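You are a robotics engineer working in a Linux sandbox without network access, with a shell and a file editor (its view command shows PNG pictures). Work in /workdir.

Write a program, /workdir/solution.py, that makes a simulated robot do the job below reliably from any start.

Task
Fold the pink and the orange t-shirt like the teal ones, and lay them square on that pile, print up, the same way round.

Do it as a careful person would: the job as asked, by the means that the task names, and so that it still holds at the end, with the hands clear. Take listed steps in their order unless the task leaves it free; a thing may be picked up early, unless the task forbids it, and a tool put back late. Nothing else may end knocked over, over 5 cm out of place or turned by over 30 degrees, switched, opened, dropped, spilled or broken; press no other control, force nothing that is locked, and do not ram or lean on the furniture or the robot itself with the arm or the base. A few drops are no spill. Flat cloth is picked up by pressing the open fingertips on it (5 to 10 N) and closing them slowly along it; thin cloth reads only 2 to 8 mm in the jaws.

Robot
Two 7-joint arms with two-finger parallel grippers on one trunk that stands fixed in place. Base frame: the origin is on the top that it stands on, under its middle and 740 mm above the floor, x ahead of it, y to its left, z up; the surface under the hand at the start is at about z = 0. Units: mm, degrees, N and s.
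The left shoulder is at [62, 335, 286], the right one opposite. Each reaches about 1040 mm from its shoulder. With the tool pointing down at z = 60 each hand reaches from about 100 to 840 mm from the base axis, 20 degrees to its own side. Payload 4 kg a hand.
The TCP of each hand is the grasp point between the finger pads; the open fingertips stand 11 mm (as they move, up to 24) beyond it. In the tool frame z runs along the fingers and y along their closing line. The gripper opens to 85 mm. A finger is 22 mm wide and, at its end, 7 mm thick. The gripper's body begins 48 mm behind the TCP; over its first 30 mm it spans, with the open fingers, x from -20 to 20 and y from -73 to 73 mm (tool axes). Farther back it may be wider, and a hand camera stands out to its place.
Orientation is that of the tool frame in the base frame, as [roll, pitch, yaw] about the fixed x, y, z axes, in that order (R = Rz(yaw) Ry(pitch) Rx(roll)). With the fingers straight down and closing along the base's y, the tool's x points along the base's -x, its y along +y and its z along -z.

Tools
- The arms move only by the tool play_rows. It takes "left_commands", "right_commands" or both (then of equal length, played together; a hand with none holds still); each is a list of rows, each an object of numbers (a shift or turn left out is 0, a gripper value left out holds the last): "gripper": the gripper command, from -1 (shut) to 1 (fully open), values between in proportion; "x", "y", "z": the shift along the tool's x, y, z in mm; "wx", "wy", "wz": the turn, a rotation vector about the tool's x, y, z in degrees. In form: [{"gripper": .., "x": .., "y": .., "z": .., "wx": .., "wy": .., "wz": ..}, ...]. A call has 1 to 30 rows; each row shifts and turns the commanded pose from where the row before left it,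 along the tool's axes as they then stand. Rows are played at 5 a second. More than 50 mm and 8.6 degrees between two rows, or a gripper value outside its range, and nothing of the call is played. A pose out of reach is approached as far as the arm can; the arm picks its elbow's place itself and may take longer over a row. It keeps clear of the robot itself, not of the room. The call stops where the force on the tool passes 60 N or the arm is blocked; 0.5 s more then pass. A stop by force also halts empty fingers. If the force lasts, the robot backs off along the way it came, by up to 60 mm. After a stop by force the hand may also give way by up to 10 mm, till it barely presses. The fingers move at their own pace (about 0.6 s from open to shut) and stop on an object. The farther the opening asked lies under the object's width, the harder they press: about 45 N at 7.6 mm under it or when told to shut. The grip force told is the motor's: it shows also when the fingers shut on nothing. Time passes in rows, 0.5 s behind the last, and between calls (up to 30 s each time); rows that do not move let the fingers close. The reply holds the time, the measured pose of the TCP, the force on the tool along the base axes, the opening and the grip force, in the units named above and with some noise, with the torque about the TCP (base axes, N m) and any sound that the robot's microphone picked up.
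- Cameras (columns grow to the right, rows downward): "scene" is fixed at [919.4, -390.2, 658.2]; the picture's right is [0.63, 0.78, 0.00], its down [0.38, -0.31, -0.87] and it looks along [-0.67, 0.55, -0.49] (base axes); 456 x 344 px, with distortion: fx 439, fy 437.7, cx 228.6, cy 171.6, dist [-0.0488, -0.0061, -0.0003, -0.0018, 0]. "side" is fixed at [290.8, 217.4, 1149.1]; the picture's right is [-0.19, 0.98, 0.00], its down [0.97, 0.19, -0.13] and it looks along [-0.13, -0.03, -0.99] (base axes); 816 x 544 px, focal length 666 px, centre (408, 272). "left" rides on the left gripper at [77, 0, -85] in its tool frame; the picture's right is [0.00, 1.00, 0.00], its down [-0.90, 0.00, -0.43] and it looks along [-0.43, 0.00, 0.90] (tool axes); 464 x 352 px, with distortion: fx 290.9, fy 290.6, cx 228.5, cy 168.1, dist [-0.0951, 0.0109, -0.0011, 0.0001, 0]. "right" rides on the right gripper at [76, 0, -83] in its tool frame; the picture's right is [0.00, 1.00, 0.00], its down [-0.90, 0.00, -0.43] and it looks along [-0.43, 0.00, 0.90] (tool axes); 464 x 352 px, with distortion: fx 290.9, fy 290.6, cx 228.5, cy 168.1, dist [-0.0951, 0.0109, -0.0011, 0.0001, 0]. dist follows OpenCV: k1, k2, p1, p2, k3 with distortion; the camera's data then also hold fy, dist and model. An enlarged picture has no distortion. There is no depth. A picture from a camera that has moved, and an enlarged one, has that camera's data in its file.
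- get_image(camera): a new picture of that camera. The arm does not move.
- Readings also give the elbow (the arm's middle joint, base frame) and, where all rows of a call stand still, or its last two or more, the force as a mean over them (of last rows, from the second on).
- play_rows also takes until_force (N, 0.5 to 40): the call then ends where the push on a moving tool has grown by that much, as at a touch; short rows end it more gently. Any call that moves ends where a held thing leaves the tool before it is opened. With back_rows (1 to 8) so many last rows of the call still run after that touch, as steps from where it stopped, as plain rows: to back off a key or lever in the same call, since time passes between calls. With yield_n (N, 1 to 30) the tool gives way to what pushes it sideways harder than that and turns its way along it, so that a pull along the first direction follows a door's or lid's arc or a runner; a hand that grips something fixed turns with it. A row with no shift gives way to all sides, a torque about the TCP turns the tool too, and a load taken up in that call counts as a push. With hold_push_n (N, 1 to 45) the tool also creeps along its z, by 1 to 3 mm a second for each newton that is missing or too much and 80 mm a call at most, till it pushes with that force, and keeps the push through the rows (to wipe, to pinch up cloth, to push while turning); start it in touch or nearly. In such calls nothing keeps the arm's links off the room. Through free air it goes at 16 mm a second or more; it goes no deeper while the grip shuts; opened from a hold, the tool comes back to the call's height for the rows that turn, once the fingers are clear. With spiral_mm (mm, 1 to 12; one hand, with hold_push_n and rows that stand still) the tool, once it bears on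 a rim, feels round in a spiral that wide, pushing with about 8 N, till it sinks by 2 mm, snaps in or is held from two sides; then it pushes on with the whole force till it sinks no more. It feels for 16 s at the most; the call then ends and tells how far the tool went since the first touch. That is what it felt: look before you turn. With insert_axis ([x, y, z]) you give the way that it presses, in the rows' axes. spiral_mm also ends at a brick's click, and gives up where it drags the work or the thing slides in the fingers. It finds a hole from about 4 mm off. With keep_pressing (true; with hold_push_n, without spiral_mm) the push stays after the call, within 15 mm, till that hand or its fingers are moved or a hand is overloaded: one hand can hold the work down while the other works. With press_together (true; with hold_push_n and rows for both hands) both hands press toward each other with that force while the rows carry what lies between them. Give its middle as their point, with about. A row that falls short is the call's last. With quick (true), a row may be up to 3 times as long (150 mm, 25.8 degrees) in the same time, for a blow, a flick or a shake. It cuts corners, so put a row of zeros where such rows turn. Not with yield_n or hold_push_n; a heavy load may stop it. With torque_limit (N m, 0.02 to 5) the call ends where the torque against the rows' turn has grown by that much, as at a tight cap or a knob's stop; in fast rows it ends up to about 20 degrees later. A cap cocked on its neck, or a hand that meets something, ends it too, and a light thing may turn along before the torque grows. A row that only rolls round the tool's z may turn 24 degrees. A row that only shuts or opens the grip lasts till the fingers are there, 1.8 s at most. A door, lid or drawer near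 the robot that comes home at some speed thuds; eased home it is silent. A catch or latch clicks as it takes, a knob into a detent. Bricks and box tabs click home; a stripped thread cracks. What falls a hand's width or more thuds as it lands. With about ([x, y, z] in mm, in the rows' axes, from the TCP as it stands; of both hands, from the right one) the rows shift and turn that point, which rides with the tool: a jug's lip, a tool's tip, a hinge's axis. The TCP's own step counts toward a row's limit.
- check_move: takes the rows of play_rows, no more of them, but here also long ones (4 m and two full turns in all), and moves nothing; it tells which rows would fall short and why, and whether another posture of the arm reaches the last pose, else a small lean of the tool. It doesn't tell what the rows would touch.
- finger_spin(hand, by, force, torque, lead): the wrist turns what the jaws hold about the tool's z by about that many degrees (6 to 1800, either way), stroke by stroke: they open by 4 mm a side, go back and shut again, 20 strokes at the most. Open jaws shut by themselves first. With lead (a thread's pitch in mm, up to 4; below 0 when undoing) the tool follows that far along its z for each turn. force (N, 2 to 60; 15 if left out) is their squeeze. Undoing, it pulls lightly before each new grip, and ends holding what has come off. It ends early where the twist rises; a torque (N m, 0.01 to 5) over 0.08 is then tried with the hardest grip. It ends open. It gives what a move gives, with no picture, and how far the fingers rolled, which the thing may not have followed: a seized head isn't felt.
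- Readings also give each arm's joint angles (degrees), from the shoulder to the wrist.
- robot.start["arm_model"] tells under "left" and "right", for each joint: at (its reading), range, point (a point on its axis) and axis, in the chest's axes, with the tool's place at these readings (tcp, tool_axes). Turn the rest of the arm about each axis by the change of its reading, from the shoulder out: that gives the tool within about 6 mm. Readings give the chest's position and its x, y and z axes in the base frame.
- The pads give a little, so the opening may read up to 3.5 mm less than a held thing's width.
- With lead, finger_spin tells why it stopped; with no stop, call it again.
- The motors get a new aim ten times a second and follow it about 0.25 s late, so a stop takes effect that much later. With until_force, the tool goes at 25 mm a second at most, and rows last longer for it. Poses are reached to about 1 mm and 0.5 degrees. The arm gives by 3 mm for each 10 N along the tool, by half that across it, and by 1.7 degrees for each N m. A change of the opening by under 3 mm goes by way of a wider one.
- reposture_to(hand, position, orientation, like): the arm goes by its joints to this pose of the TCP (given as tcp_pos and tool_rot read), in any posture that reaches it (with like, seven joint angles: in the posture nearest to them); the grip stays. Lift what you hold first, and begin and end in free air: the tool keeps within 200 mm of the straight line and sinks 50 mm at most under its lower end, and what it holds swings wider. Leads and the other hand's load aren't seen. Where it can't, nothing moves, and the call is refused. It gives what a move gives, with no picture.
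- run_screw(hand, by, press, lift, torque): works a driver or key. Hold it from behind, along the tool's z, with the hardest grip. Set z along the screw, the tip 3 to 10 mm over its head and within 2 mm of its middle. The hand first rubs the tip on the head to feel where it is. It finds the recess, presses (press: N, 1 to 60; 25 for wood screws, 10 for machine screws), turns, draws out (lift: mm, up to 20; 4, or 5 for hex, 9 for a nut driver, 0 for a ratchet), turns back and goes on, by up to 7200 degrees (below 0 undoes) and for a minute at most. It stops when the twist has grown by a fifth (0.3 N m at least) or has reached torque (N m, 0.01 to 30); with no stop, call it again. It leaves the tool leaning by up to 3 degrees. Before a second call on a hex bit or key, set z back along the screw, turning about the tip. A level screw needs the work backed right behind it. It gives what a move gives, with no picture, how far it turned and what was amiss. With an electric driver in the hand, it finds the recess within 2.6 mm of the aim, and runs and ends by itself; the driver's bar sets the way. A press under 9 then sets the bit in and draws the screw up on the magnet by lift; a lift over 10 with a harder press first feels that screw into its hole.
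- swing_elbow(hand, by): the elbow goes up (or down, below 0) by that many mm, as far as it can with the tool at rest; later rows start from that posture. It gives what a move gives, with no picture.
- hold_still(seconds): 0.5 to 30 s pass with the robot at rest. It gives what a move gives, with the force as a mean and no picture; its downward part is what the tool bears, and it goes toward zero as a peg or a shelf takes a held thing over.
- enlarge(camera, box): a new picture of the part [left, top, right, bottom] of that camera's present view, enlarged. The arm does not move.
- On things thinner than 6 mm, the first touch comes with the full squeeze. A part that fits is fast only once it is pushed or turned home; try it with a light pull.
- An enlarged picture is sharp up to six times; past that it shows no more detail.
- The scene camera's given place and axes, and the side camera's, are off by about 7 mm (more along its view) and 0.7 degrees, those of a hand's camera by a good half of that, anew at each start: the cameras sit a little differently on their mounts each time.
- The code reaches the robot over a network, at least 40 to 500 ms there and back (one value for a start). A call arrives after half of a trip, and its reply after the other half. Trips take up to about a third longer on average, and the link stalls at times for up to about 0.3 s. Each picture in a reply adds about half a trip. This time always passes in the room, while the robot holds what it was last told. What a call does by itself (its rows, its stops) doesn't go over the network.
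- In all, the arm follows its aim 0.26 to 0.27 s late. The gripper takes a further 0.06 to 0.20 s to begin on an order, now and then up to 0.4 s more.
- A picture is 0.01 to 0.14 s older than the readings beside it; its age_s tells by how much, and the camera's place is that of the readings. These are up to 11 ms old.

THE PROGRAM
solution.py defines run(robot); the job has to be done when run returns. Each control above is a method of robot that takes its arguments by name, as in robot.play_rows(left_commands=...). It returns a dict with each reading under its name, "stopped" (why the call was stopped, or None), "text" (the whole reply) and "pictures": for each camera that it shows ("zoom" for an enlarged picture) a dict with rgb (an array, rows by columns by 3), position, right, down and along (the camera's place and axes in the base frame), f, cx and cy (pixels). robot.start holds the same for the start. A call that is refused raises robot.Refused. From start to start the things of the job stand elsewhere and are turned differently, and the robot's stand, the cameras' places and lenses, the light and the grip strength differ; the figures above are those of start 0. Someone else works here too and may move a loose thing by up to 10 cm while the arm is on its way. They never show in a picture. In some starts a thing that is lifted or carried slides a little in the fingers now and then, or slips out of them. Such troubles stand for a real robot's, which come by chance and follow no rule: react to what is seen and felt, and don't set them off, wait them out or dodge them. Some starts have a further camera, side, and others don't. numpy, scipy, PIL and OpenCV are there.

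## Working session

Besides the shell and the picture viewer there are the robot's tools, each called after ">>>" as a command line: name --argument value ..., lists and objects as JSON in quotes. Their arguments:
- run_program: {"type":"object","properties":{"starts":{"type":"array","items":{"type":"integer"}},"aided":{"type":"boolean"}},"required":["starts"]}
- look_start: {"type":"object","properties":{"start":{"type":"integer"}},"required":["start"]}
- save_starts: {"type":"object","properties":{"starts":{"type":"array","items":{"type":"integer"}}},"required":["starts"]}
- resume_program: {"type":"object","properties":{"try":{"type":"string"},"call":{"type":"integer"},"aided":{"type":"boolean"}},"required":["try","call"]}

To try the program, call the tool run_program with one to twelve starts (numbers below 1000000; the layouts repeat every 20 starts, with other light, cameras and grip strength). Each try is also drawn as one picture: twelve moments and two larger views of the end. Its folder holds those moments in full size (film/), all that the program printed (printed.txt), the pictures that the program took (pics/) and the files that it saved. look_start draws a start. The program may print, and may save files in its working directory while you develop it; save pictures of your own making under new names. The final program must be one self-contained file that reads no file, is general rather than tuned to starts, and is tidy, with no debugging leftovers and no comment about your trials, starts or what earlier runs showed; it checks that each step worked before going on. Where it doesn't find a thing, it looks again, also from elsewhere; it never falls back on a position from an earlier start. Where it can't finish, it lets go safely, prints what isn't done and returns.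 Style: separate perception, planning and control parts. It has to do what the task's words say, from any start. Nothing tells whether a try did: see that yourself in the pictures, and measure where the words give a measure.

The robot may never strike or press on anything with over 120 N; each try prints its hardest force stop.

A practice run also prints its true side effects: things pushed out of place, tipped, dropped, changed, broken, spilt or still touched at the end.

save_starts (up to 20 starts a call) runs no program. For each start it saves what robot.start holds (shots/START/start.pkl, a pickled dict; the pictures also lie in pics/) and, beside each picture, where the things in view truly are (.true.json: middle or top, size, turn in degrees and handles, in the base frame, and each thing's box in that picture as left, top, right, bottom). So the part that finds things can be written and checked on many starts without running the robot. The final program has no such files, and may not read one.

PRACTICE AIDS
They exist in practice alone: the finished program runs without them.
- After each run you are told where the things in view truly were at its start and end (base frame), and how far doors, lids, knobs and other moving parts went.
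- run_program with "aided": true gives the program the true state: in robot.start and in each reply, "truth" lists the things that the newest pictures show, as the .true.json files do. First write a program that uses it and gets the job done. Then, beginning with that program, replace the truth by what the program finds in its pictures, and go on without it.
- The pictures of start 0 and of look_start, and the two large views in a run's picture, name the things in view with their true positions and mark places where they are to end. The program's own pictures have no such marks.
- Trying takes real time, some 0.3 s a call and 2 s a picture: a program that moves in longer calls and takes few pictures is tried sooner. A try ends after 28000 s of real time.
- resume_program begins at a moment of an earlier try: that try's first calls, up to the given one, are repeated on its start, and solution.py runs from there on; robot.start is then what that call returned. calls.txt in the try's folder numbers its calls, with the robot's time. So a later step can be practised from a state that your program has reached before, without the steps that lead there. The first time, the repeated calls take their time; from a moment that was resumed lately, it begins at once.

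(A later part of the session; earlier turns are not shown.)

```bash
cd /workdir && sed -n 1,480p solution.py
```

```text
"""Fold the pink and the orange t-shirt like the teal ones and lay them on that pile.

Each shirt is lifted by its hem corners and drawn over the table's front edge, so that it lies flat with
its print down. Its sides are folded in, its collar half is folded over its hem half, and both hands
carry it to the pile. Lengths are in mm and angles in degrees, in the robot's base frame.
"""
import cv2
import numpy as np
from scipy.spatial.transform import Rotation

SHIRTS = ("pink", "orange")
HANDS = ("left", "right")
SIDE = {"left": 1, "right": -1}
SHOULDER = {"left": np.array([60.0, 330.0, 286.0]), "right": np.array([60.0, -330.0, 286.0])}
UP = np.array([0.0, 0.0, 1.0])
TIP = 24.0                              # from the TCP to the shut fingertips
CAMERA = np.array([77.0, 0.0, -85.0])   # a hand's camera in its tool frame
BENCH = np.array([270.0, 0.0])          # the free table between the arms, where the shirts are folded
LOOKOUTS = ((300.0, 560.0), (270.0, -180.0), (270.0, 200.0), (270.0, -450.0))
EMPTY = 1.4                             # jaws that read less hold no cloth
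FIRM = 3.2                              # jaws that read less hold too few layers to carry a folded shirt
SHIRT_THICKNESS = 32.0                  # roughly, when folded
FOLD_LOOP = 9                           # cloth that the bend of a fold takes up
TRIES = 4


class Trouble(Exception):
    """A step went wrong; the message says how."""


class Slip(Trouble):
    """The cloth left a hand on the way."""


# ------------------------------------------------------------------ geometry
def unit(deg):
    return np.array([np.cos(np.radians(deg)), np.sin(np.radians(deg))])


def heading(v):
    return float(np.degrees(np.arctan2(v[1], v[0])))


def wrap(deg):
    return (deg + 180.0) % 360.0 - 180.0


def at(xy, z):
    return np.array([xy[0], xy[1], z], float)


def distance(a, b):
    return float(np.linalg.norm(np.subtract(a, b)))


def middle_of(outline):
    return (outline.min(0) + outline.max(0)) / 2


def leant(rot, lean, toward):
    """The orientation `rot`, leant so that the fingers point toward that heading."""
    axis = np.cross(-UP, at(unit(toward), 0))
    return Rotation.from_rotvec(axis * np.radians(lean)).as_matrix() @ rot


def tool(yaw, lean=0.0, toward=0.0):
    """Fingers down and the camera on the side `yaw`, then leant."""
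    x = at(unit(yaw), 0)
    return leant(np.stack([x, np.cross(-UP, x), -UP], 1), lean, toward)


def blend(a, b, t):
    return a @ Rotation.from_rotvec(t * Rotation.from_matrix(a.T @ b).as_rotvec()).as_matrix()


class Pose:
    """Place and orientation of a TCP, with the jaws' opening if that is to change."""

    def __init__(self, pos, rot, width=None):
        self.pos, self.rot, self.width = np.asarray(pos, float), rot, width

    @staticmethod
    def by_tip(tip, rot, width=None):
        return Pose(np.asarray(tip, float) - TIP * rot[:, 2], rot, width)

    @property
    def tip(self):
        return self.pos + TIP * self.rot[:, 2]

    def moved(self, shift, width=None):
        return Pose(self.pos + shift, self.rot, width)


class Frame:
    """Plane axes on the table: u along `angle`, v to its left."""

    def __init__(self, origin, angle):
        self.origin, self.angle = np.asarray(origin, float), angle
        self.u, self.v = unit(angle), unit(angle + 90)

    def point(self, u, v):
        return self.origin + u * self.u + v * self.v

    def grid(self, us, vs):
        return np.array([self.point(u, v) for u in us for v in vs])

    def local(self, points):
        return (np.asarray(points) - self.origin) @ np.stack([self.u, self.v], 1)


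# ---------------------------------------------------------------- perception
def project(pic, points):
    """Columns and rows at which a picture shows these points."""
    d = points - pic["position"]
    depth = np.maximum(d @ np.asarray(pic["along"]), 1e-3)
    x, y = d @ np.asarray(pic["right"]) / depth, d @ np.asarray(pic["down"]) / depth
    hidden = x * x + y * y > 2.0
    x, y = np.where(hidden, 0, x), np.where(hidden, 0, y)
    r2 = x * x + y * y
    k1, k2, p1, p2, k3 = pic.get("dist", np.zeros(5))
    k = 1 + r2 * (k1 + r2 * (k2 + r2 * k3))
    col = pic["cx"] + pic["f"] * (x * k + 2 * p1 * x * y + p2 * (r2 + 2 * x * x))
    row = pic["cy"] + pic.get("fy", pic["f"]) * (y * k + p1 * (r2 + 2 * y * y) + 2 * p2 * x * y)
    return np.where(hidden, -1e4, col).astype(np.float32), np.where(hidden, -1e4, row).astype(np.float32)


class TopView:
    """A picture redrawn on the level plane `z`, one pixel to the millimetre, its colours balanced on the grey table."""
    CORNER = np.array([-200.0, -560.0])
    SHAPE = (740, 1480)
    # middle hue, hue range, least saturation, the two channels whose difference shows the colour, the least difference
    COLOURS = {"pink": (330, 38, 0, 0, 1, 20), "orange": (26, 16, 0.36, 0, 2, 36), "teal": (180, 35, 0, 1, 0, 18)}
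    LEAST_AREA = 15000

    def __init__(self, pic, z):
        self.pic, self.eye, self.z = pic, pic["position"], z
        grid = np.dstack([*np.indices(self.SHAPE), np.full(self.SHAPE, z)]) + at(self.CORNER, 0)
        smooth = cv2.GaussianBlur(cv2.remap(pic["rgb"], *project(pic, grid), cv2.INTER_LINEAR).astype(np.float32), (0, 0), 1.2)
        _, sat, val = cv2.split(cv2.cvtColor(smooth, cv2.COLOR_RGB2HSV))
        table = (sat < 0.2) & (val > 60) & (grid[..., 0] < 450)
        grey = np.median(smooth[table], 0) if table.any() else np.ones(3, np.float32)
        self.rgb = smooth * (grey.mean() / grey)
        self.hue, self.sat, self.val = cv2.split(cv2.cvtColor(self.rgb, cv2.COLOR_RGB2HSV))

    def pixel(self, xy):
        return np.clip(np.round(np.asarray(xy) - self.CORNER).astype(int), 0, np.array(self.SHAPE) - 1)

    def patch(self, xy, half):
        return cv2.getRectSubPix(self.rgb, (2 * half + 1,) * 2, tuple(map(float, self.pixel(xy)[::-1])))

    def mask(self, colour):
        hue, spread, sat, high, low, least = self.COLOURS[colour]
        strength = (self.rgb[..., high] - self.rgb[..., low]) * (abs(wrap(self.hue - hue)) < spread) * (self.sat > sat)
        nearby = cv2.dilate(strength, np.ones((7, 7), np.uint8))
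        mask = ((strength > least) & (strength > 0.4 * nearby)).astype(np.uint8)
        mask = cv2.morphologyEx(mask, cv2.MORPH_CLOSE, np.ones((3, 3), np.uint8))
        return cv2.morphologyEx(mask, cv2.MORPH_OPEN, np.ones((5, 5), np.uint8))

    def shows(self, colour, points):
        """For each of these points, whether it has the colour."""
        return self.mask(colour)[tuple(self.pixel(points).T)] > 0

    def shows_print(self, points):
        """For each of these points, whether it lies on one of the print's thin white lines."""
        pixels = tuple(self.pixel(points).T)
        lines = cv2.morphologyEx(self.rgb.min(2), cv2.MORPH_TOPHAT, np.ones((15, 15), np.uint8))
        return lines[pixels] > 0.13 * np.median(self.val[pixels])

    def outline(self, colour):
        """The outline of the largest patch of that colour, or None if no patch is large enough for a shirt."""
        contours = cv2.findContours(self.mask(colour), cv2.RETR_EXTERNAL, cv2.CHAIN_APPROX_NONE)[0]
        largest = max(contours, key=cv2.contourArea, default=None)
        if largest is None or cv2.contourArea(largest) < self.LEAST_AREA:
            return None
        return largest[:, 0, ::-1] + self.CORNER

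    def table_edge(self):
        """The x at which, ahead of the camera, the table gives way to the darker floor."""
        row, col = self.pixel(self.eye[:2])
        ahead = self.val[row:, max(col - 350, 0):col + 350]
        fall = np.median((ahead[:-4] - ahead[4:]) * (ahead[4:] > 8), 1)
        return self.eye[0] + (fall.argmax() + 2) * self.eye[2] / (self.eye[2] - self.z)


def shift_between(first, second, xy, half, search):
    """How far what lies about `xy` appears moved in the second view; no shift if the views don't match."""
    score = cv2.matchTemplate(second.patch(xy, half + search), first.patch(xy, half), cv2.TM_CCOEFF_NORMED)
    if score.max() < 0.6:
        return np.zeros(2)
    score = cv2.resize(score, None, fx=5, fy=5, interpolation=cv2.INTER_CUBIC)
    return (np.array(np.unravel_index(score.argmax(), score.shape)) - 2) / 5 - search


def height_at(first, second, xy):
    """The height of the surface about `xy`, from its parallax between two views from the same height."""
    base = (second.eye - first.eye)[:2]
    parallax = shift_between(first, second, xy, 55, 30) @ base / (base @ base)
    return first.eye[2] - (first.eye[2] - first.z) / (1 - parallax)


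def right_angles(outline, arm=35):
    """Outward corners of about 90 degrees: (point, heading of the outward bisector, misfit)."""
    n = len(outline)
    spin = np.sign(cv2.contourArea(outline.astype(np.float32), True))
    a, b = np.roll(outline, arm, 0) - outline, np.roll(outline, -arm, 0) - outline
    angle = np.degrees(np.arctan2(spin * (b[:, 0] * a[:, 1] - b[:, 1] * a[:, 0]), (a * b).sum(1))) % 360
    found = []
    for i in np.argsort(angle):
        if angle[i] <= 120 and all(min((i - j) % n, (j - i) % n) > arm for j in found):
            found.append(i)
    return [(outline[i], heading(-unit(heading(a[i])) - unit(heading(b[i]))), abs(angle[i] - 92)) for i in found]


def find_hem(outline):
    """The hem's two corners, each as (point, heading out of the hem), the one farther left first."""
    corners, fits = right_angles(outline), []
    for p, out_p, misfit_p in corners:
        for q, out_q, misfit_q in corners:
            frame = Frame((p + q) / 2, heading(p - q) - 90)
            span, depth = distance(p, q), frame.local(outline)[:, 0]
            skew = abs(wrap(out_p - 45 - frame.angle)) + abs(wrap(out_q + 45 - frame.angle))
            if 200 < span < 360 and depth.max() < 60 and depth.min() < -200 and skew < 70:
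                cost = skew + 0.5 * (misfit_p + misfit_q) + depth.max() + 0.3 * abs(span - 320)
                fits.append((cost, [(p, out_p - 45), (q, out_q + 45)]))
    if not fits:
        raise Trouble("its hem corners can't be made out")
    return sorted(min(fits, key=lambda fit: fit[0])[1], key=lambda corner: -corner[0][1])


def outermost(points, axis, sign, across, band=4):
    """How far an outline reaches along one axis, up or down, where its other coordinate is `across`."""
    off = abs(points[:, 1 - axis] - across)
    return sign * (sign * points[off <= off.min() + band, axis]).max()


class Shape:
    """A spread shirt's outline in axes along its straight sides: u from the hem, v from the middle line.

    The sides count as straight up to the share `straight` of the length.
    """

    def __init__(self, outline, straight=0.43):
        self.frame = Frame([0, 0], 0)
        for _ in range(3):
            self.points = self.frame.local(outline)
            near, far = np.percentile(self.points[:, 0], [8, 100])
            us = near + (far - near) * np.linspace(0.11, straight, 30)
            lefts, rights = np.array([(self.side(u, 1), self.side(u, -1)) for u in us]).T
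            slope, offset = np.polyfit(us, (lefts + rights) / 2, 1)
            self.frame = Frame(self.frame.point(near, offset + slope * near), self.frame.angle + heading((1, slope)))
        self.points = self.frame.local(outline)
        self.length, self.width, self.widest = self.points[:, 0].max(), np.median(lefts - rights), max(lefts - rights)

    def side(self, u, sign):
        """The v of the left (1) or right (-1) edge at u."""
        return outermost(self.points, 1, sign, u)

    def far_end(self, v):
        return outermost(self.points, 0, 1, v)


class Pack:
    """The rectangle of a folded shirt; u runs from its collar to its fold, toward which the print lies."""

    def __init__(self, view, outline):
        axes = Frame([0, 0], (cv2.minAreaRect(outline.astype(np.float32))[2] + 45) % 90 - 45)
        local = axes.local(outline)
        axes = Frame(axes.point(*middle_of(local)), axes.angle)
        grid = axes.grid(*(size * np.linspace(-0.38, 0.38, 60) for size in np.ptp(local, axis=0)))
        printed = axes.local(grid[view.shows_print(grid)])
        self.print_up = len(printed) > 0.025 * len(grid)
        quarters = round(heading(np.median(printed, 0)) / 90) if self.print_up else 0
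        self.frame = Frame(axes.origin, axes.angle + 90 * quarters)
        points = self.frame.local(outline)
        self.length, self.widest = np.ptp(points, axis=0)
        self.width = np.median([outermost(points, 1, 1, u) - outermost(points, 1, -1, u) for u in np.linspace(-0.35, 0.4) * self.length])
        self.collar_end, self.fold_end = (outermost(points, 0, sign, 0, 11) for sign in (-1, 1))
        self.left_side = outermost(points, 1, 1, self.collar_end + 60)

    def corners_down(self, view, colour):
        """At how many of the hem's two corners a view with the open end lifted still shows cloth."""
        us = self.collar_end + np.arange(26, 50, 4)
        corners = (self.frame.grid(us, np.arange(-75, -44, 5)), self.frame.grid(us, self.left_side - np.arange(6, 25, 3)))
        return sum(view.shows(colour, corner).mean() > 0.5 for corner in corners)


def hanging_area(pic, colour, middle):
    """How much cloth (square mm) a slanting view shows below the room that a pack held about `middle` takes up."""
    table = Frame(middle[:2], 0).grid(np.arange(-40, 121, 4), np.arange(-100, 101, 4))
    heights = middle[2] + np.arange(-65, 41, 15)[:, None, None]
    sight = table + (pic["position"][:2] - table) * heights / pic["position"][2] - middle[:2]
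    clear = (abs(sight) > (95, 100)).any(2).all(0)
    return 16 * (TopView(pic, 0).shows(colour, table) & clear).sum()


def hem_corner(view, colour, hem, v):
    """The corner of a strip's hem that is expected at `v` along the frame `hem`."""
    grid = hem.grid(np.arange(-40, 55, 2), v + np.arange(-50, 51, 2))
    cloth = hem.local(grid[view.shows(colour, grid)])
    if len(cloth) < 50:
        return hem.point(0, v)
    return hem.point(np.percentile(cloth[:, 0], 4), np.percentile(cloth[:, 1], 97 if v > 0 else 3))


# ------------------------------------------------------------------ planning
class Pinch:
    """A pinch over a cloth's edge: one fingertip `bite` inside it, the other outside.

    The inner finger bears on cloth that is `thick`. Beyond `ledge`, the table's front edge, the outer
    finger dips to get under cloth that hangs over.
    """

    def __init__(self, edge, outward, rot, bite, width, thick=2.0, ledge=np.inf):
        self.rot, self.width, self.thick, self.outward, self.ledge = rot, min(width, 80), thick, outward, ledge
        self.edge, self.out = np.asarray(edge), unit(outward)
        self.spot = self.edge - bite * self.out
        self.deepen(max(self.spot[0] - ledge + 8, 0))

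    def deepen(self, more):
        self.spot, self.width = self.spot - more * self.out, min(self.width + more, 80)

    def pose(self, height, width=None):
        """The inner fingertip over its spot, `height` higher than where the fingers touch down."""
        width = self.width if width is None else width
        dip = np.clip(0.7 * ((self.spot + width * self.out)[0] - self.ledge - 3), 0, width / 2)
        rot = leant(self.rot, np.degrees(np.arcsin(dip / max(width, 1))), self.outward + 180)
        across = rot[:, 1] * np.sign(rot[:2, 1] @ self.out)
        # The fingers swing on links 57 mm long, so they reach less far when open.
        reach = (TIP - 57.0 + np.sqrt(57.0 ** 2 - (width / 2 - 5.5) ** 2)) * rot[:, 2]
        inner, outer = (min((reach + side * across * (width / 2 + back) + edge * rot[:, 0])[2]
                            for back in (0, 7) for edge in (-11, 11)) for side in (-1, 1))
        z = self.thick - inner if dip else max(self.thick - inner, -outer)
        return Pose(at(self.spot - (reach - across * width / 2)[:2], z + height), rot, width)

    def finds_edge(self, view, colour):
        """Whether the view shows the cloth's edge where this pinch expects it; what lies off the table is left out."""
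        steps = np.arange(12, 30, 3)[:, None] * self.out
        inside, outside = self.edge - steps, self.edge + steps
        return view.shows(colour, inside).mean() > 0.25 and (view.shows(colour, outside) & (outside[:, 0] < self.ledge)).mean() < 0.5


def rest_pose(hand):
    return Pose([470, 330 * SIDE[hand], 260], tool(0), 85)


def view_pose(xy, z=560.0, yaw=0.0, lean=20.0):
    """The hand's camera above `xy`, looking nearly straight down."""
    rot = tool(yaw, lean, yaw)
    return Pose(at(xy, z) - rot @ CAMERA, rot, 85)


def elbow_up(hand, pose):
    """Joint angles near those of the plain elbow-up posture for this pose."""
    way = heading(pose.pos - 310 * pose.rot[:, 2] - SHOULDER[hand])
    s = -SIDE[hand]
    return [s * way, 20, 0, 90, 0, 70, s * wrap(heading(pose.rot[:, 0]) - way)]


def arc(start, end, rise, steps):
    """Poses that carry the fingertips over a half ellipse."""
    poses = []
    for a in np.linspace(0, np.pi, steps + 1)[1:]:
        tip = start.tip + (1 - np.cos(a)) / 2 * (end.tip - start.tip) + UP * rise * np.sin(a)
        poses.append(Pose.by_tip(tip, blend(start.rot, end.rot, a / np.pi)))
    return poses


def hem_pinches(hem):
    """A pinch across the hem at each of its corners; a hand far from its shoulder, or very near it, leans to reach."""
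    pinches = {}
    for (hand, s), (corner, out) in zip(SIDE.items(), hem):
        axis, reach = (out + 90) % 180 - 90, distance(corner, SHOULDER[hand][:2])
        lean = np.clip((reach - 660) / 6, 0, 38) + np.sign(SHOULDER[hand][1] - corner[1]) * np.clip((270 - reach) / 6, 0, 13)
        yaw = 78 if lean else np.clip(axis + 90, 70, 100)
        pinches[hand] = Pinch(corner - 14 * s * unit(axis + 90), yaw - 90 + out - axis, tool(yaw, lean, yaw), 24, 38)
    return pinches


def hang_paths(start, half=148):
    """Lift the hem until the shirt hangs free before the robot, its print toward it."""
    y = np.mean([pose.tip[1] for pose in start.values()])
    return {h: [Pose.by_tip([380, 0.72 * y + s * (half - 8), 300], blend(start[h].rot, tool(90), 0.4)),
                Pose.by_tip([400, 0.4 * y + s * half, 430], blend(start[h].rot, tool(90), 0.7)),
                Pose.by_tip([420, s * half, 430], tool(90))] for h, s in SIDE.items()}


def lay_paths(ledge, half=148):
    """Let the shirt down before the table and draw it in over the edge, which smooths it."""
    return {h: [Pose.by_tip([ledge + 58, s * half, 356], tool(90)),
                Pose.by_tip([ledge + 28, s * half, 176], tool(90)),
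                Pose.by_tip([250, s * half, 40], tool(90 - 8 * s, 10, 180)),
                Pose.by_tip([84, s * half, 12], tool(90 - 15 * s, 25, s * 150))] for h, s in SIDE.items()}


def side_pinches(shape, own, other):
    """On the side of the hand `own`: that hand takes the sleeve, the other reaches across to the hem."""
    f, s = shape.frame, SIDE[own]
    return {hand: Pinch(f.point(u, shape.side(u, s)), f.angle + 90 * s, tool(f.angle, lean, f.angle + 180), 28, 44, thick)
            for hand, u, lean, thick in ((own, shape.length - 110, 0, 5), (other, 55, 10, 2))}


def side_path(shape, pinch, start, line, height):
    """Carry a pinched side over the fold line at v = `line`."""
    u, v = shape.frame.local(pinch.spot)
    s = np.sign(v)
    flap = max(s * (v - line) + FOLD_LOOP, 0)
    end = Pose.by_tip(at(shape.frame.point(u, v - 2 * s * flap), height), leant(pinch.rot, 22, pinch.outward))
    return arc(start, end, 0.75 * flap + 5, 9)


def shoulder_pinches(strip, ledge):
    f, pinches = strip.frame, {}
    for h, s in SIDE.items():
        v = strip.side(strip.length - 70, s) - s * 20
        rot = leant(tool(f.angle + 90 * s, 6, f.angle + 180), 6, f.angle - 90 * s)
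        pinches[h] = Pinch(f.point(strip.far_end(v), v), f.angle, rot, 28, 46, 5, ledge)
    return pinches


class Halving:
    """Draws a strip out to where the arms have room, and carries its shoulders over onto its hem.

    Lifting the shoulders drags the hem along, so the way down is planned from a look at the hem.
    """
    STEPS, LOOK = 16, 11
    DRAG = 25

    def __init__(self, strip, pinches):
        f = strip.frame
        pull = max(178 - f.origin[0], 0)
        self.spots = {h: f.local(p.spot) - [strip.length, 0] for h, p in pinches.items()}
        self.collar = f.point(pull + strip.length, 0)
        self.starts = {h: Pose.by_tip(at(p.spot + pull * f.u, 35), p.rot) for h, p in pinches.items()}
        self.hem = Frame(f.point(pull + self.DRAG, 0), f.angle)
        self.up = {h: [self.starts[h]] + self.over(h)[:self.LOOK] for h in HANDS}

    def over(self, hand):
        (u, v), s, angle = self.spots[hand], SIDE[hand], self.hem.angle
        end = Pose.by_tip(at(self.hem.point(1 - u, v), 22), leant(tool(angle + 84 * s, 5, angle), 5, angle - 90 * s))
        return arc(self.starts[hand], end, 0.42 * distance(self.starts[hand].tip, end.tip), self.STEPS)

    def down(self, corners):
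        middle = np.mean(corners, 0)
        self.hem = Frame(middle, heading(self.collar - middle))
        return {h: self.over(h)[self.LOOK:] for h in HANDS}


def carry_rots(angle, lean=0.0, reach_round=0.0):
    """Orientations of the left hand at a pack's collar and of the right, which leans far over, at its fold."""
    return {"left": tool(angle + 83, 10 + lean, angle),
            "right": leant(tool(angle + 90, 37, angle + 90), 10 + lean + reach_round, angle + 180)}


def pack_pinches(pack, strip_length, ledge):
    """A pinch in the middle of each end; that at the open end goes deep enough for both collar and hem."""
    f, rots = pack.frame, carry_rots(pack.frame.angle)
    collar, fold = pack.collar_end, pack.fold_end
    uneven = np.clip(2 * (fold - collar + FOLD_LOOP) - strip_length, 4, 20)
    return {"left": Pinch(f.point(collar, 0), f.angle + 180, rots["left"], 40 + uneven, 60 + uneven),
            "right": Pinch(f.point(fold, 0), f.angle, rots["right"], 32, 52, 8, ledge)}


def carry_paths(stations, lean=6.0):
    """Both hands' paths through stations of (middle between the hands, heading, their distance, height).

    Beside the left arm's base the right hand leans farther, so that its forearm clears that arm.
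    """
    paths = {h: [] for h in HANDS}
    for middle, angle, span, z in stations:
        beside_base = middle[1] > 400 and middle[0] < 200
        rots = carry_rots(angle, lean, 6 + beside_base * np.clip(0.35 * (560 - middle[1]), 0, 25))
        for h, s in SIDE.items():
            paths[h].append(Pose.by_tip(at(middle - s * span / 2 * unit(angle), z), rots[h]))
    return paths


class Carry:
    """The way of a pinched pack round the left arm's base and down onto the pile, sagging between the hands.

    It stays low and far out, since a hand that is high and near brings its shoulder into a singular posture.
```

```bash
cd /workdir && sed -n 480,955p solution.py
```

```text
    It stays low and far out, since a hand that is high and near brings its shoulder into a singular posture.
    """
    SLACK = 45
    LAG, LAG_ANGLE = 6, 3.5     # the cloth trails behind the hands, so they go and turn that much farther

    def __init__(self, pack, pinches, place, height):
        f, target = pack.frame, Frame(place.point(-self.LAG, 0), place.angle + self.LAG_ANGLE)
        span = distance(pinches["left"].spot, pinches["right"].spot)
        middle = (pinches["left"].spot + pinches["right"].spot) / 2
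        goal, angle = target.point(*f.local(middle)), target.angle
        near = span - self.SLACK
        sag = np.sqrt(span ** 2 - near ** 2) / 2
        low = 155
        top = max(height + 110, low)
        self.lift = carry_paths([(middle + 20 * f.u, f.angle, near, sag + 45), ((360, 10), -5, near, 190)], 5)
        self.legs = [carry_paths([(xy, way, near, z) for xy, way, z in leg]) for leg in (
            [((420, 60), -18, low), ((470, 180), -40, low), ((445, 400), -60, low)], [((330, 570), -50, top)],
            [(target.point(150, 35), angle - 25, top)], [(goal, angle, top)])]
        self.lower = carry_paths([(goal, angle, near, height + sag + 32), (goal, angle, (span + near) / 2, height + 0.7 * sag + 19),
                                  (goal, angle, span + 3, height + 21)], 5)
        self.leave = [Pose([330, 330, 220 + height], tool(70, 35, 90)), Pose([400, 50, 280], tool(40, 10, 90)), rest_pose("right")]
        # If the lower half hangs down after the lift, it is laid out under the upper half again.
        self.back = carry_paths([((330, -20), 0, near, 215), ((225, -40), 0, near, 215), ((235, -40), 0, near, 165),
                                 ((330, -40), 0, near, 100), ((380, -40), 0, span, 45), ((380, -40), 0, span, 20)], 5)


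def peek_path(pose, pinch):
    return [pose.moved(at(-10 * pinch.out, 35)), pose.moved(at(-45 * pinch.out, 85))]


def release_path(pose, width=26.0):
    """Open on the spot and draw the fingers out along their length."""
    out = pose.moved(-45 * pose.rot[:, 2], width)
    return [pose.moved(0.2 * k * UP, width) for k in (1, 2, 3)] + [out, out.moved(50 * UP)]


def withdrawal_path(hand, pose):
    rest = rest_pose(hand)
    return [Pose(at(pose.pos[:2] + [70, 15 * SIDE[hand]], max(pose.pos[2], 170)), blend(pose.rot, rest.rot, 0.3)), rest]


def stroke_path(pose, outward, length=25.0, upright=0.0):
    """Open, and draw the inner finger outward over the pinched lip so that it lies down."""
    out = at(unit(outward), 0)
    end = Pose.by_tip(pose.tip + (14 + length) * out + 3 * UP, leant(pose.rot, upright, outward), 28)
    return [pose.moved(3 * out, 14), pose.moved(9 * out, 28), pose.moved(14 * out, 28),
            end, end.moved(40 * UP), end.moved(90 * UP - 10 * out)]


# ------------------------------------------------------------------- control
class Arms:
    """Moves both arms, and raises Trouble where one is stopped or falls short."""

    def __init__(self, robot):
        self.robot, self.state = robot, dict(robot.start)
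        self.camera_error = {h: np.zeros(3) for h in HANDS}

    def call(self, name, **args):
        try:
            reply = getattr(self.robot, name)(**args)
        except self.robot.Refused as refusal:
            raise Trouble(f"{name} was refused: {refusal}") from None
        self.state.update(reply)
        if reply.get("stopped"):
            raise (Slip if "left the tool" in reply["stopped"] else Trouble)(reply["stopped"])
        return reply

    def pose(self, hand):
        rot = Rotation.from_euler("xyz", self.state[hand + "_tool_rot"], degrees=True).as_matrix()
        return Pose(self.state[hand + "_tcp_pos"], rot)

    def width(self, hand):
        return self.state[hand + "_grip_width"]

    def rows(self, hand, poses):
        rows, last = [], self.pose(hand)
        for pose in poses:
            shift = last.rot.T @ (pose.pos - last.pos)
            turn = Rotation.from_matrix(last.rot.T @ pose.rot).as_rotvec(degrees=True)
            row = dict(zip(("x", "y", "z", "wx", "wy", "wz"), map(float, (*shift, *turn))))
            if pose.width is not None:
                row["gripper"] = float(np.clip(pose.width / 42.5 - 1, -1, 1))
            rows.append(row)
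            last = pose
        return rows

    def subdivide(self, paths, step):
        last, fine = {h: self.pose(h) for h in paths}, {h: [] for h in paths}
        for poses in zip(*paths.values()):
            goal = dict(zip(paths, poses))
            turn = max(np.degrees(Rotation.from_matrix(last[h].rot.T @ goal[h].rot).magnitude()) for h in paths)
            shift = max(distance(goal[h].pos, last[h].pos) for h in paths)
            count = int(np.ceil(max(1, shift / step, turn / 8.0) - 0.05))
            for h in paths:
                fine[h] += [Pose(last[h].pos + t * (goal[h].pos - last[h].pos), blend(last[h].rot, goal[h].rot, t), goal[h].width)
                            for t in np.arange(1, count + 1) / count]
            last = goal
        return fine

    def move(self, paths, step=45.0):
        """Take the hands through their equally long lists of poses together, `step` mm a row at most."""
        while any(paths.values()):
            fine = self.subdivide(paths, step)
            self.call("play_rows", **{h + "_commands": self.rows(h, fine[h][:30]) for h in fine})
            for h in fine:
                if distance(self.pose(h).pos, fine[h][:30][-1].pos) > 30:
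                    raise Trouble(f"the {h} hand can't reach its place")
            paths = {h: fine[h][30:] for h in fine}

    def haul(self, paths, step):
        """Move both hands; if one loses the cloth the other takes it on, so that it is neither dropped nor left hanging."""
        while any(paths.values()):
            paths = self.subdivide(paths, step)
            try:
                self.move(paths, step)
                return
            except Slip:
                print("A hand lost the cloth; the other goes on.")
                reached = np.argmin([distance(pose.pos, self.pose("left").pos) for pose in paths["left"]])
                paths = {h: path[reached + 1:] for h, path in paths.items()}

    def reposture(self, hand, pose):
        """Go to a pose in free air, in the plain elbow-up posture if there is a way to it."""
        angles = Rotation.from_matrix(pose.rot).as_euler("xyz", degrees=True)
        goal = dict(hand=hand, position=pose.pos.tolist(), orientation=angles.tolist())
        try:
            self.call("reposture_to", **goal, like=elbow_up(hand, pose))
        except Trouble:
            self.call("reposture_to", **goal)

    def ready(self, goals):
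        """Take empty hands to poses in free air, first the hand that makes room for the other."""
        def room(h):
            return SIDE[h] * (goals[h].pos[1] - self.pose(h).pos[1])

        for h in sorted(goals, key=room, reverse=True):
            self.reposture(h, goals[h])

    def home(self):
        self.ready({h: rest_pose(h) for h in HANDS})

    def withdraw(self):
        """Take empty hands up and then apart, each to its own side."""
        self.move({h: withdrawal_path(h, self.pose(h)) for h in HANDS})

    def raise_elbow(self, hand):
        self.call("swing_elbow", hand=hand, by=200)

    def picture(self, camera):
        pic = dict(self.call("get_image", camera=camera)["pictures"][camera])
        pic["position"] = np.array(pic["position"], float)
        if camera in HANDS:
            pic["position"] -= self.pose(camera).rot @ self.camera_error[camera]
        return pic

    def view(self, hand, z):
        return TopView(self.picture(hand), z)

    def view_from(self, hand, pose, z):
        """A view from that pose, with the fingers open and out of the way."""
        self.reposture(hand, pose)
        self.move({hand: [pose] * 3})
        return self.view(hand, z)

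    def calibrate(self, hand, xy):
        """Two views from one place, a quarter turn apart, show how the camera sits askew on its mount."""
        views = [self.view_from(hand, view_pose(xy, yaw=yaw), 10) for yaw in (90.0, 0.0)]
        error = np.linalg.solve([[1, 1], [-1, 1]], shift_between(*views, xy, 110, 25))
        self.camera_error[hand] = view_pose(xy).rot.T @ at(error, 0)
        return self.view(hand, 10)

    def close_on(self, pinches):
        """Press the open fingertips on the cloth and close them along it, the inner one staying on its spot."""
        self.move({h: [p.pose(25)] for h, p in pinches.items()})
        self.move({h: [p.pose(8), p.pose(3)] for h, p in pinches.items()}, step=10)
        self.call("play_rows", **{h + "_commands": [{"z": 0.0}] * 2 for h in pinches}, hold_push_n=7)
        paths = {}
        for h, p in pinches.items():
            off = self.pose(h).pos - p.pose(0).pos
            paths[h] = [p.pose(-1, width).moved(off, width) for width in np.linspace(p.width, 0, 9)[1:]]
        self.move(paths)

    def pinch(self, pinches):
        """Pinch, and again deeper with a hand that stays empty."""
        for _ in range(3):
            self.close_on(pinches)
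            pinches = {h: p for h, p in pinches.items() if self.width(h) < EMPTY}
            if not pinches:
                return
            self.move({h: [self.pose(h).moved(3 * UP, 12), self.pose(h).moved(20 * UP, 20)] for h in pinches})
            for p in pinches.values():
                p.deepen(9)
        raise Trouble("the fingers caught no cloth")

    def check_held(self):
        for h in HANDS:
            if self.width(h) < EMPTY / 2:
                raise Slip(f"it slipped from the {h} hand")

    def release(self):
        self.move({h: release_path(self.pose(h)) for h in HANDS}, step=20)

    def let_go(self, z):
        """Bring what the hands hold down to the height `z` over the table, open them and take them out of the way."""
        def set_down():
            held = [h for h in HANDS if self.width(h) < 12]
            tips = {h: self.pose(h).tip for h in held}
            back = max([0] + [tip[0] - 380 for tip in tips.values() if tip[2] > 100])
            self.move({h: [self.pose(h).moved([-back, 0, min(z - tips[h][2], 0)])] for h in held}, step=30)

        for stage in (set_down, self.release, self.home):
            try:
                stage()
            except Trouble as trouble:
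                print(f"While letting go: {trouble}.")


# ------------------------------------------------------------------- the job
class Sighting:
    def __init__(self, view, colour, outline):
        self.view, self.colour, self.outline = view, colour, outline

    def pack(self):
        return Pack(self.view, self.outline)


class Job:
    """The steps of the job, each checked by a look before the next begins."""

    def __init__(self, robot):
        self.arms = Arms(robot)
        self.places = {}                    # where each colour was last seen
        self.doubted = []                   # pinch spots at which a close look didn't show the expected edge
        self.ledge = None                   # x of the table's front edge
        self.model = None                   # the top teal shirt
        self.top = None                     # the pile's top shirt
        self.top_colour = "teal"
        self.target = None                  # where a shirt lies square on the pile
        self.height = SHIRT_THICKNESS       # of the pile; a guess until it is measured
        self.heights = {}                   # its height with each colour on top

    def prepare(self):
        self.arms.home()
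        for hand, xy in zip(HANDS, LOOKOUTS):
            view = self.arms.calibrate(hand, xy)
            self.arms.reposture(hand, rest_pose(hand))
            for colour in (*SHIRTS, "teal"):
                outline = view.outline(colour)
                if outline is not None:
                    self.places.setdefault(colour, middle_of(outline))
        self.ledge = view.table_edge()
        self.model = self.top = self.look_at_pile("teal")
        self.target = self.model.frame

    # Looking

    def look_from(self, xy, z, hand=None):
        hand = hand or ("left" if xy[1] > 100 else "right")
        self.arms.ready({h: rest_pose(h) for h in HANDS if h != hand and distance(self.arms.pose(h).pos, rest_pose(h).pos) > 20})
        return self.arms.view_from(hand, view_pose((np.clip(xy[0], 280, 330), xy[1])), z)

    def find(self, colour, z=5, hand=None):
        """Look for a shirt where it was last seen, then from elsewhere, and at last from right above it."""
        for xy in ([self.places[colour]] if colour in self.places else []) + list(LOOKOUTS):
            view = self.look_from(xy, z, hand)
            outline, hand = view.outline(colour), None
            if outline is not None and abs(middle_of(outline)[1] - xy[1]) > 90:
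                view = self.look_from(middle_of(outline), z)
                outline = view.outline(colour)
            if outline is not None:
                self.places[colour] = middle_of(outline)
                return Sighting(view, colour, outline)
        raise Trouble(f"the {colour} shirt is nowhere to be seen")

    def look_at_pile(self, colour):
        """Measure the pile's height and the rectangle of its top shirt."""
        for _ in range(3):
            if colour not in self.places:
                self.find(colour, self.height)
            xy = self.places.pop(colour)
            views = [self.arms.view_from("left", view_pose(xy + [ahead, 0], 440, lean=12), self.height) for ahead in (190, 50)]
            self.arms.reposture("left", rest_pose("left"))
            outline = views[1].outline(colour)
            if outline is None:
                continue
            self.places[colour] = middle_of(outline)
            if distance(middle_of(outline), xy) < 60:
                self.heights[colour] = self.height = height_at(*views, middle_of(outline) + [25, 0])
                # The top shirt's rim lies halfway between its crown and the shirt under it.
                view = TopView(views[1].pic, np.mean(list(self.heights.values())[-2:]))
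                outline = view.outline(colour)
                if outline is not None:
                    return Pack(view, outline)
        raise Trouble("the pile can't be made out")

    # Handling

    def grasp(self, colour, pinches, hover=80):
        """Go over the pinches' spots, see that the shirt still lies as it did, and pinch."""
        self.arms.move({h: [p.pose(hover)] for h, p in pinches.items()})
        for h, p in pinches.items():
            if all(distance(p.spot, spot) > 12 for spot in self.doubted) and not p.finds_edge(self.arms.view(h, 8), colour):
                self.doubted.append(p.spot)
                raise Trouble("it doesn't lie where it did")
        self.arms.pinch(pinches)

    def spread(self, seen):
        arms = self.arms
        pinches = hem_pinches(find_hem(seen.outline))
        arms.ready({h: p.pose(160) for h, p in pinches.items()})
        self.grasp(seen.colour, pinches)
        arms.move({h: [arms.pose(h).moved(90 * UP)] for h in HANDS}, step=38)
        arms.check_held()
        arms.haul(hang_paths({h: arms.pose(h) for h in HANDS}), step=38)
        self.places[seen.colour] = BENCH
        arms.haul(lay_paths(self.ledge), step=38)
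        arms.release()
        arms.withdraw()

    def fold_side(self, seen, own, width, height):
        """Fold in the side next to the hand `own`, so that the shirt is left `width` wide."""
        arms, shape, s = self.arms, Shape(seen.outline), SIDE[own]
        other = HANDS[own == "left"]
        pinches = side_pinches(shape, own, other)
        arms.ready({own: Pose([420, s * 210, 180], tool(0)), other: Pose([220, -s * 30, 180], tool(0))})
        self.grasp(seen.colour, pinches)
        line = s * (width - shape.width / 2)
        arms.move({h: side_path(shape, p, arms.pose(h), line, height if h == own else 12) for h, p in pinches.items()})
        arms.release()
        arms.withdraw()

    def fold_in_half(self, seen):
        arms, strip = self.arms, Shape(seen.outline, 0.75)
        if strip.length < 1.75 * self.model.length:
            raise Trouble("it lies neither open nor neatly folded")
        pinches = shoulder_pinches(strip, self.ledge)
        arms.ready({h: Pose([420, s * 150, 180], tool(75 * s)) for h, s in SIDE.items()})
        self.grasp(seen.colour, pinches)
        way = Halving(strip, pinches)
        arms.move(way.up, step=30)
        corners = [hem_corner(arms.view(h, 5), seen.colour, way.hem, s * strip.width / 2) for h, s in SIDE.items()]
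        arms.move(way.down(corners), step=30)
        arms.move({h: stroke_path(arms.pose(h), way.hem.angle + 180, 15) for h in HANDS}, step=14)
        arms.withdraw()

    def secure_hem(self, colour, pack, pinch):
        """Lift the pack's open end a little to see that the hem comes along; if not, lay it back and pinch deeper."""
        arms = self.arms
        for tries_left in reversed(range(3)):
            down = arms.pose("left")
            if arms.width("left") >= FIRM or not tries_left:
                path = peek_path(down, pinch)
                arms.move({"left": path}, step=22)
                if pack.corners_down(arms.view("left", 3), colour) <= (0 if tries_left else 1):
                    return
                arms.move({"left": [path[0], down]}, step=22)
            arms.move({"left": stroke_path(down, pinch.outward, upright=12)}, step=14)
            if tries_left:
                pinch.deepen(9)
                arms.pinch({"left": pinch})
        raise Trouble("the fingers don't catch its hem")

    def leave_pack(self, angle):
        self.arms.move({"left": stroke_path(self.arms.pose("left"), angle + 180, upright=12),
                        "right": stroke_path(self.arms.pose("right"), angle)}, step=14)

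    def carry(self, seen, strip_length):
        arms, pack = self.arms, seen.pack()
        self.follow_pile()
        pinches = pack_pinches(pack, strip_length, self.ledge)
        arms.ready({"left": Pose([240, 50, 170], tool(75)), "right": Pose([430, -130, 170], tool(80, 25, 100))})
        self.grasp(seen.colour, pinches)
        self.secure_hem(seen.colour, pack, pinches["left"])
        way = Carry(pack, pinches, self.target, self.height)
        arms.move(way.lift, step=22)
        if hanging_area(arms.picture("scene"), seen.colour, np.mean([arms.pose(h).tip for h in HANDS], 0)) > 1500:
            arms.move(way.back, step=18)
            self.leave_pack(0)
            raise Trouble("its hem slipped from the fingers")
        for leg in way.legs:
            arms.check_held()
            arms.move(leg, step=35)
            arms.raise_elbow("left")
        self.places[seen.colour] = self.target.origin
        arms.move(way.lower, step=14)
        self.leave_pack(self.target.angle)
        arms.move({"right": way.leave})

    def follow_pile(self):
        """Look at the pile anew, and let the target go along if it has been moved."""
        before, now = self.top, self.look_at_pile(self.top_colour)
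        same_shape = now.print_up and distance((before.length, before.width), (now.length, now.width)) < 15
        if same_shape and distance(before.frame.origin, now.frame.origin) > 8:
            self.target = Frame(now.frame.point(*before.frame.local(self.target.origin)),
                                self.target.angle + now.frame.angle - before.frame.angle)
        self.top = now

    def let_go(self):
        self.arms.let_go(self.height + 30)

    # Checking

    def until(self, state, is_done, step, seen, z=5, hand=None):
        """Do a step and look, until the shirt is in that state."""
        for _ in range(TRIES):
            if is_done(seen):
                break
            try:
                step(seen)
            except Trouble as trouble:
                print(f"The {seen.colour} shirt: {trouble}.")
                self.let_go()
            seen = self.find(seen.colour, z, hand)
        if not is_done(seen):
            raise Trouble(f"it could not be {state}")
        print(f"The {seen.colour} shirt is {state}.")
        return seen

    def is_flat(self, seen):
        shape = Shape(seen.outline)
        return (shape.length > 1.8 * self.model.length and 1.6 < shape.width / self.model.width < 2.0
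                and abs(shape.frame.angle) < 12 and abs(shape.frame.origin[1]) < 110)

    def is_packed(self, seen):
        pack = seen.pack()
        return (pack.print_up and abs(wrap(pack.frame.angle - self.target.angle)) < 30
                and 0.85 < pack.length / self.model.length < 1.25 and pack.widest < 1.4 * self.model.width)

    def fold(self, colour):
        """Returns the folded shirt as seen, and its length before the last fold."""
        seen = self.until("spread flat", self.is_flat, self.spread, self.find(colour))
        narrow = self.model.width
        for hand, width, height in (("left", (Shape(seen.outline).width + narrow) / 2, 14), ("right", narrow, 24)):
            seen = self.until(f"folded in at the {hand}", lambda now: Shape(now.outline).widest < width + 35,
                              lambda now: self.fold_side(now, hand, width, height), seen, z=8)
        length = Shape(seen.outline, 0.75).length
        return self.until("folded in half", self.is_packed, self.fold_in_half, seen, z=18, hand="left"), length

    def stack(self, seen, strip_length):
        colour = seen.colour
        for tries_left in reversed(range(TRIES)):
            try:
                self.carry(seen, strip_length)
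                break
            except Trouble as trouble:
                print(f"The {colour} shirt: {trouble}.")
                self.let_go()
                seen = self.find(colour, 18)
                if distance(self.places[colour], self.target.origin) < self.model.length:
                    break
                if not tries_left or not self.is_packed(seen):
                    raise Trouble("it could not be carried to the pile") from None
        self.height += SHIRT_THICKNESS
        self.top, self.top_colour = self.look_at_pile(colour), colour
        self.report(colour, self.top)

    def report(self, colour, pack):
        model = self.model
        off, turn = distance(pack.frame.origin, self.target.origin), wrap(pack.frame.angle - self.target.angle)
        square = (pack.print_up and off < 25 and abs(turn) < 12
                  and abs(pack.length / model.length - 1) < 0.15 and abs(pack.widest / model.widest - 1) < 0.15)
        print(f"{'Done:' if square else 'Not done squarely:'} the {colour} shirt lies on the pile, "
              f"{pack.length:.0f} x {pack.width:.0f} mm (the teal one: {model.length:.0f} x {model.width:.0f}), "
              f"{off:.0f} mm off its middle and turned by {turn:.0f} degrees.")


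def run(robot):
    job, waiting = Job(robot), list(SHIRTS)
    try:
        job.prepare()
        while waiting:
            job.stack(*job.fold(waiting[0]))
            waiting.pop(0)
    except Trouble as trouble:
        job.let_go()
        print(f"Not done: the {' and the '.join(waiting)} shirt, as {trouble}.")
```

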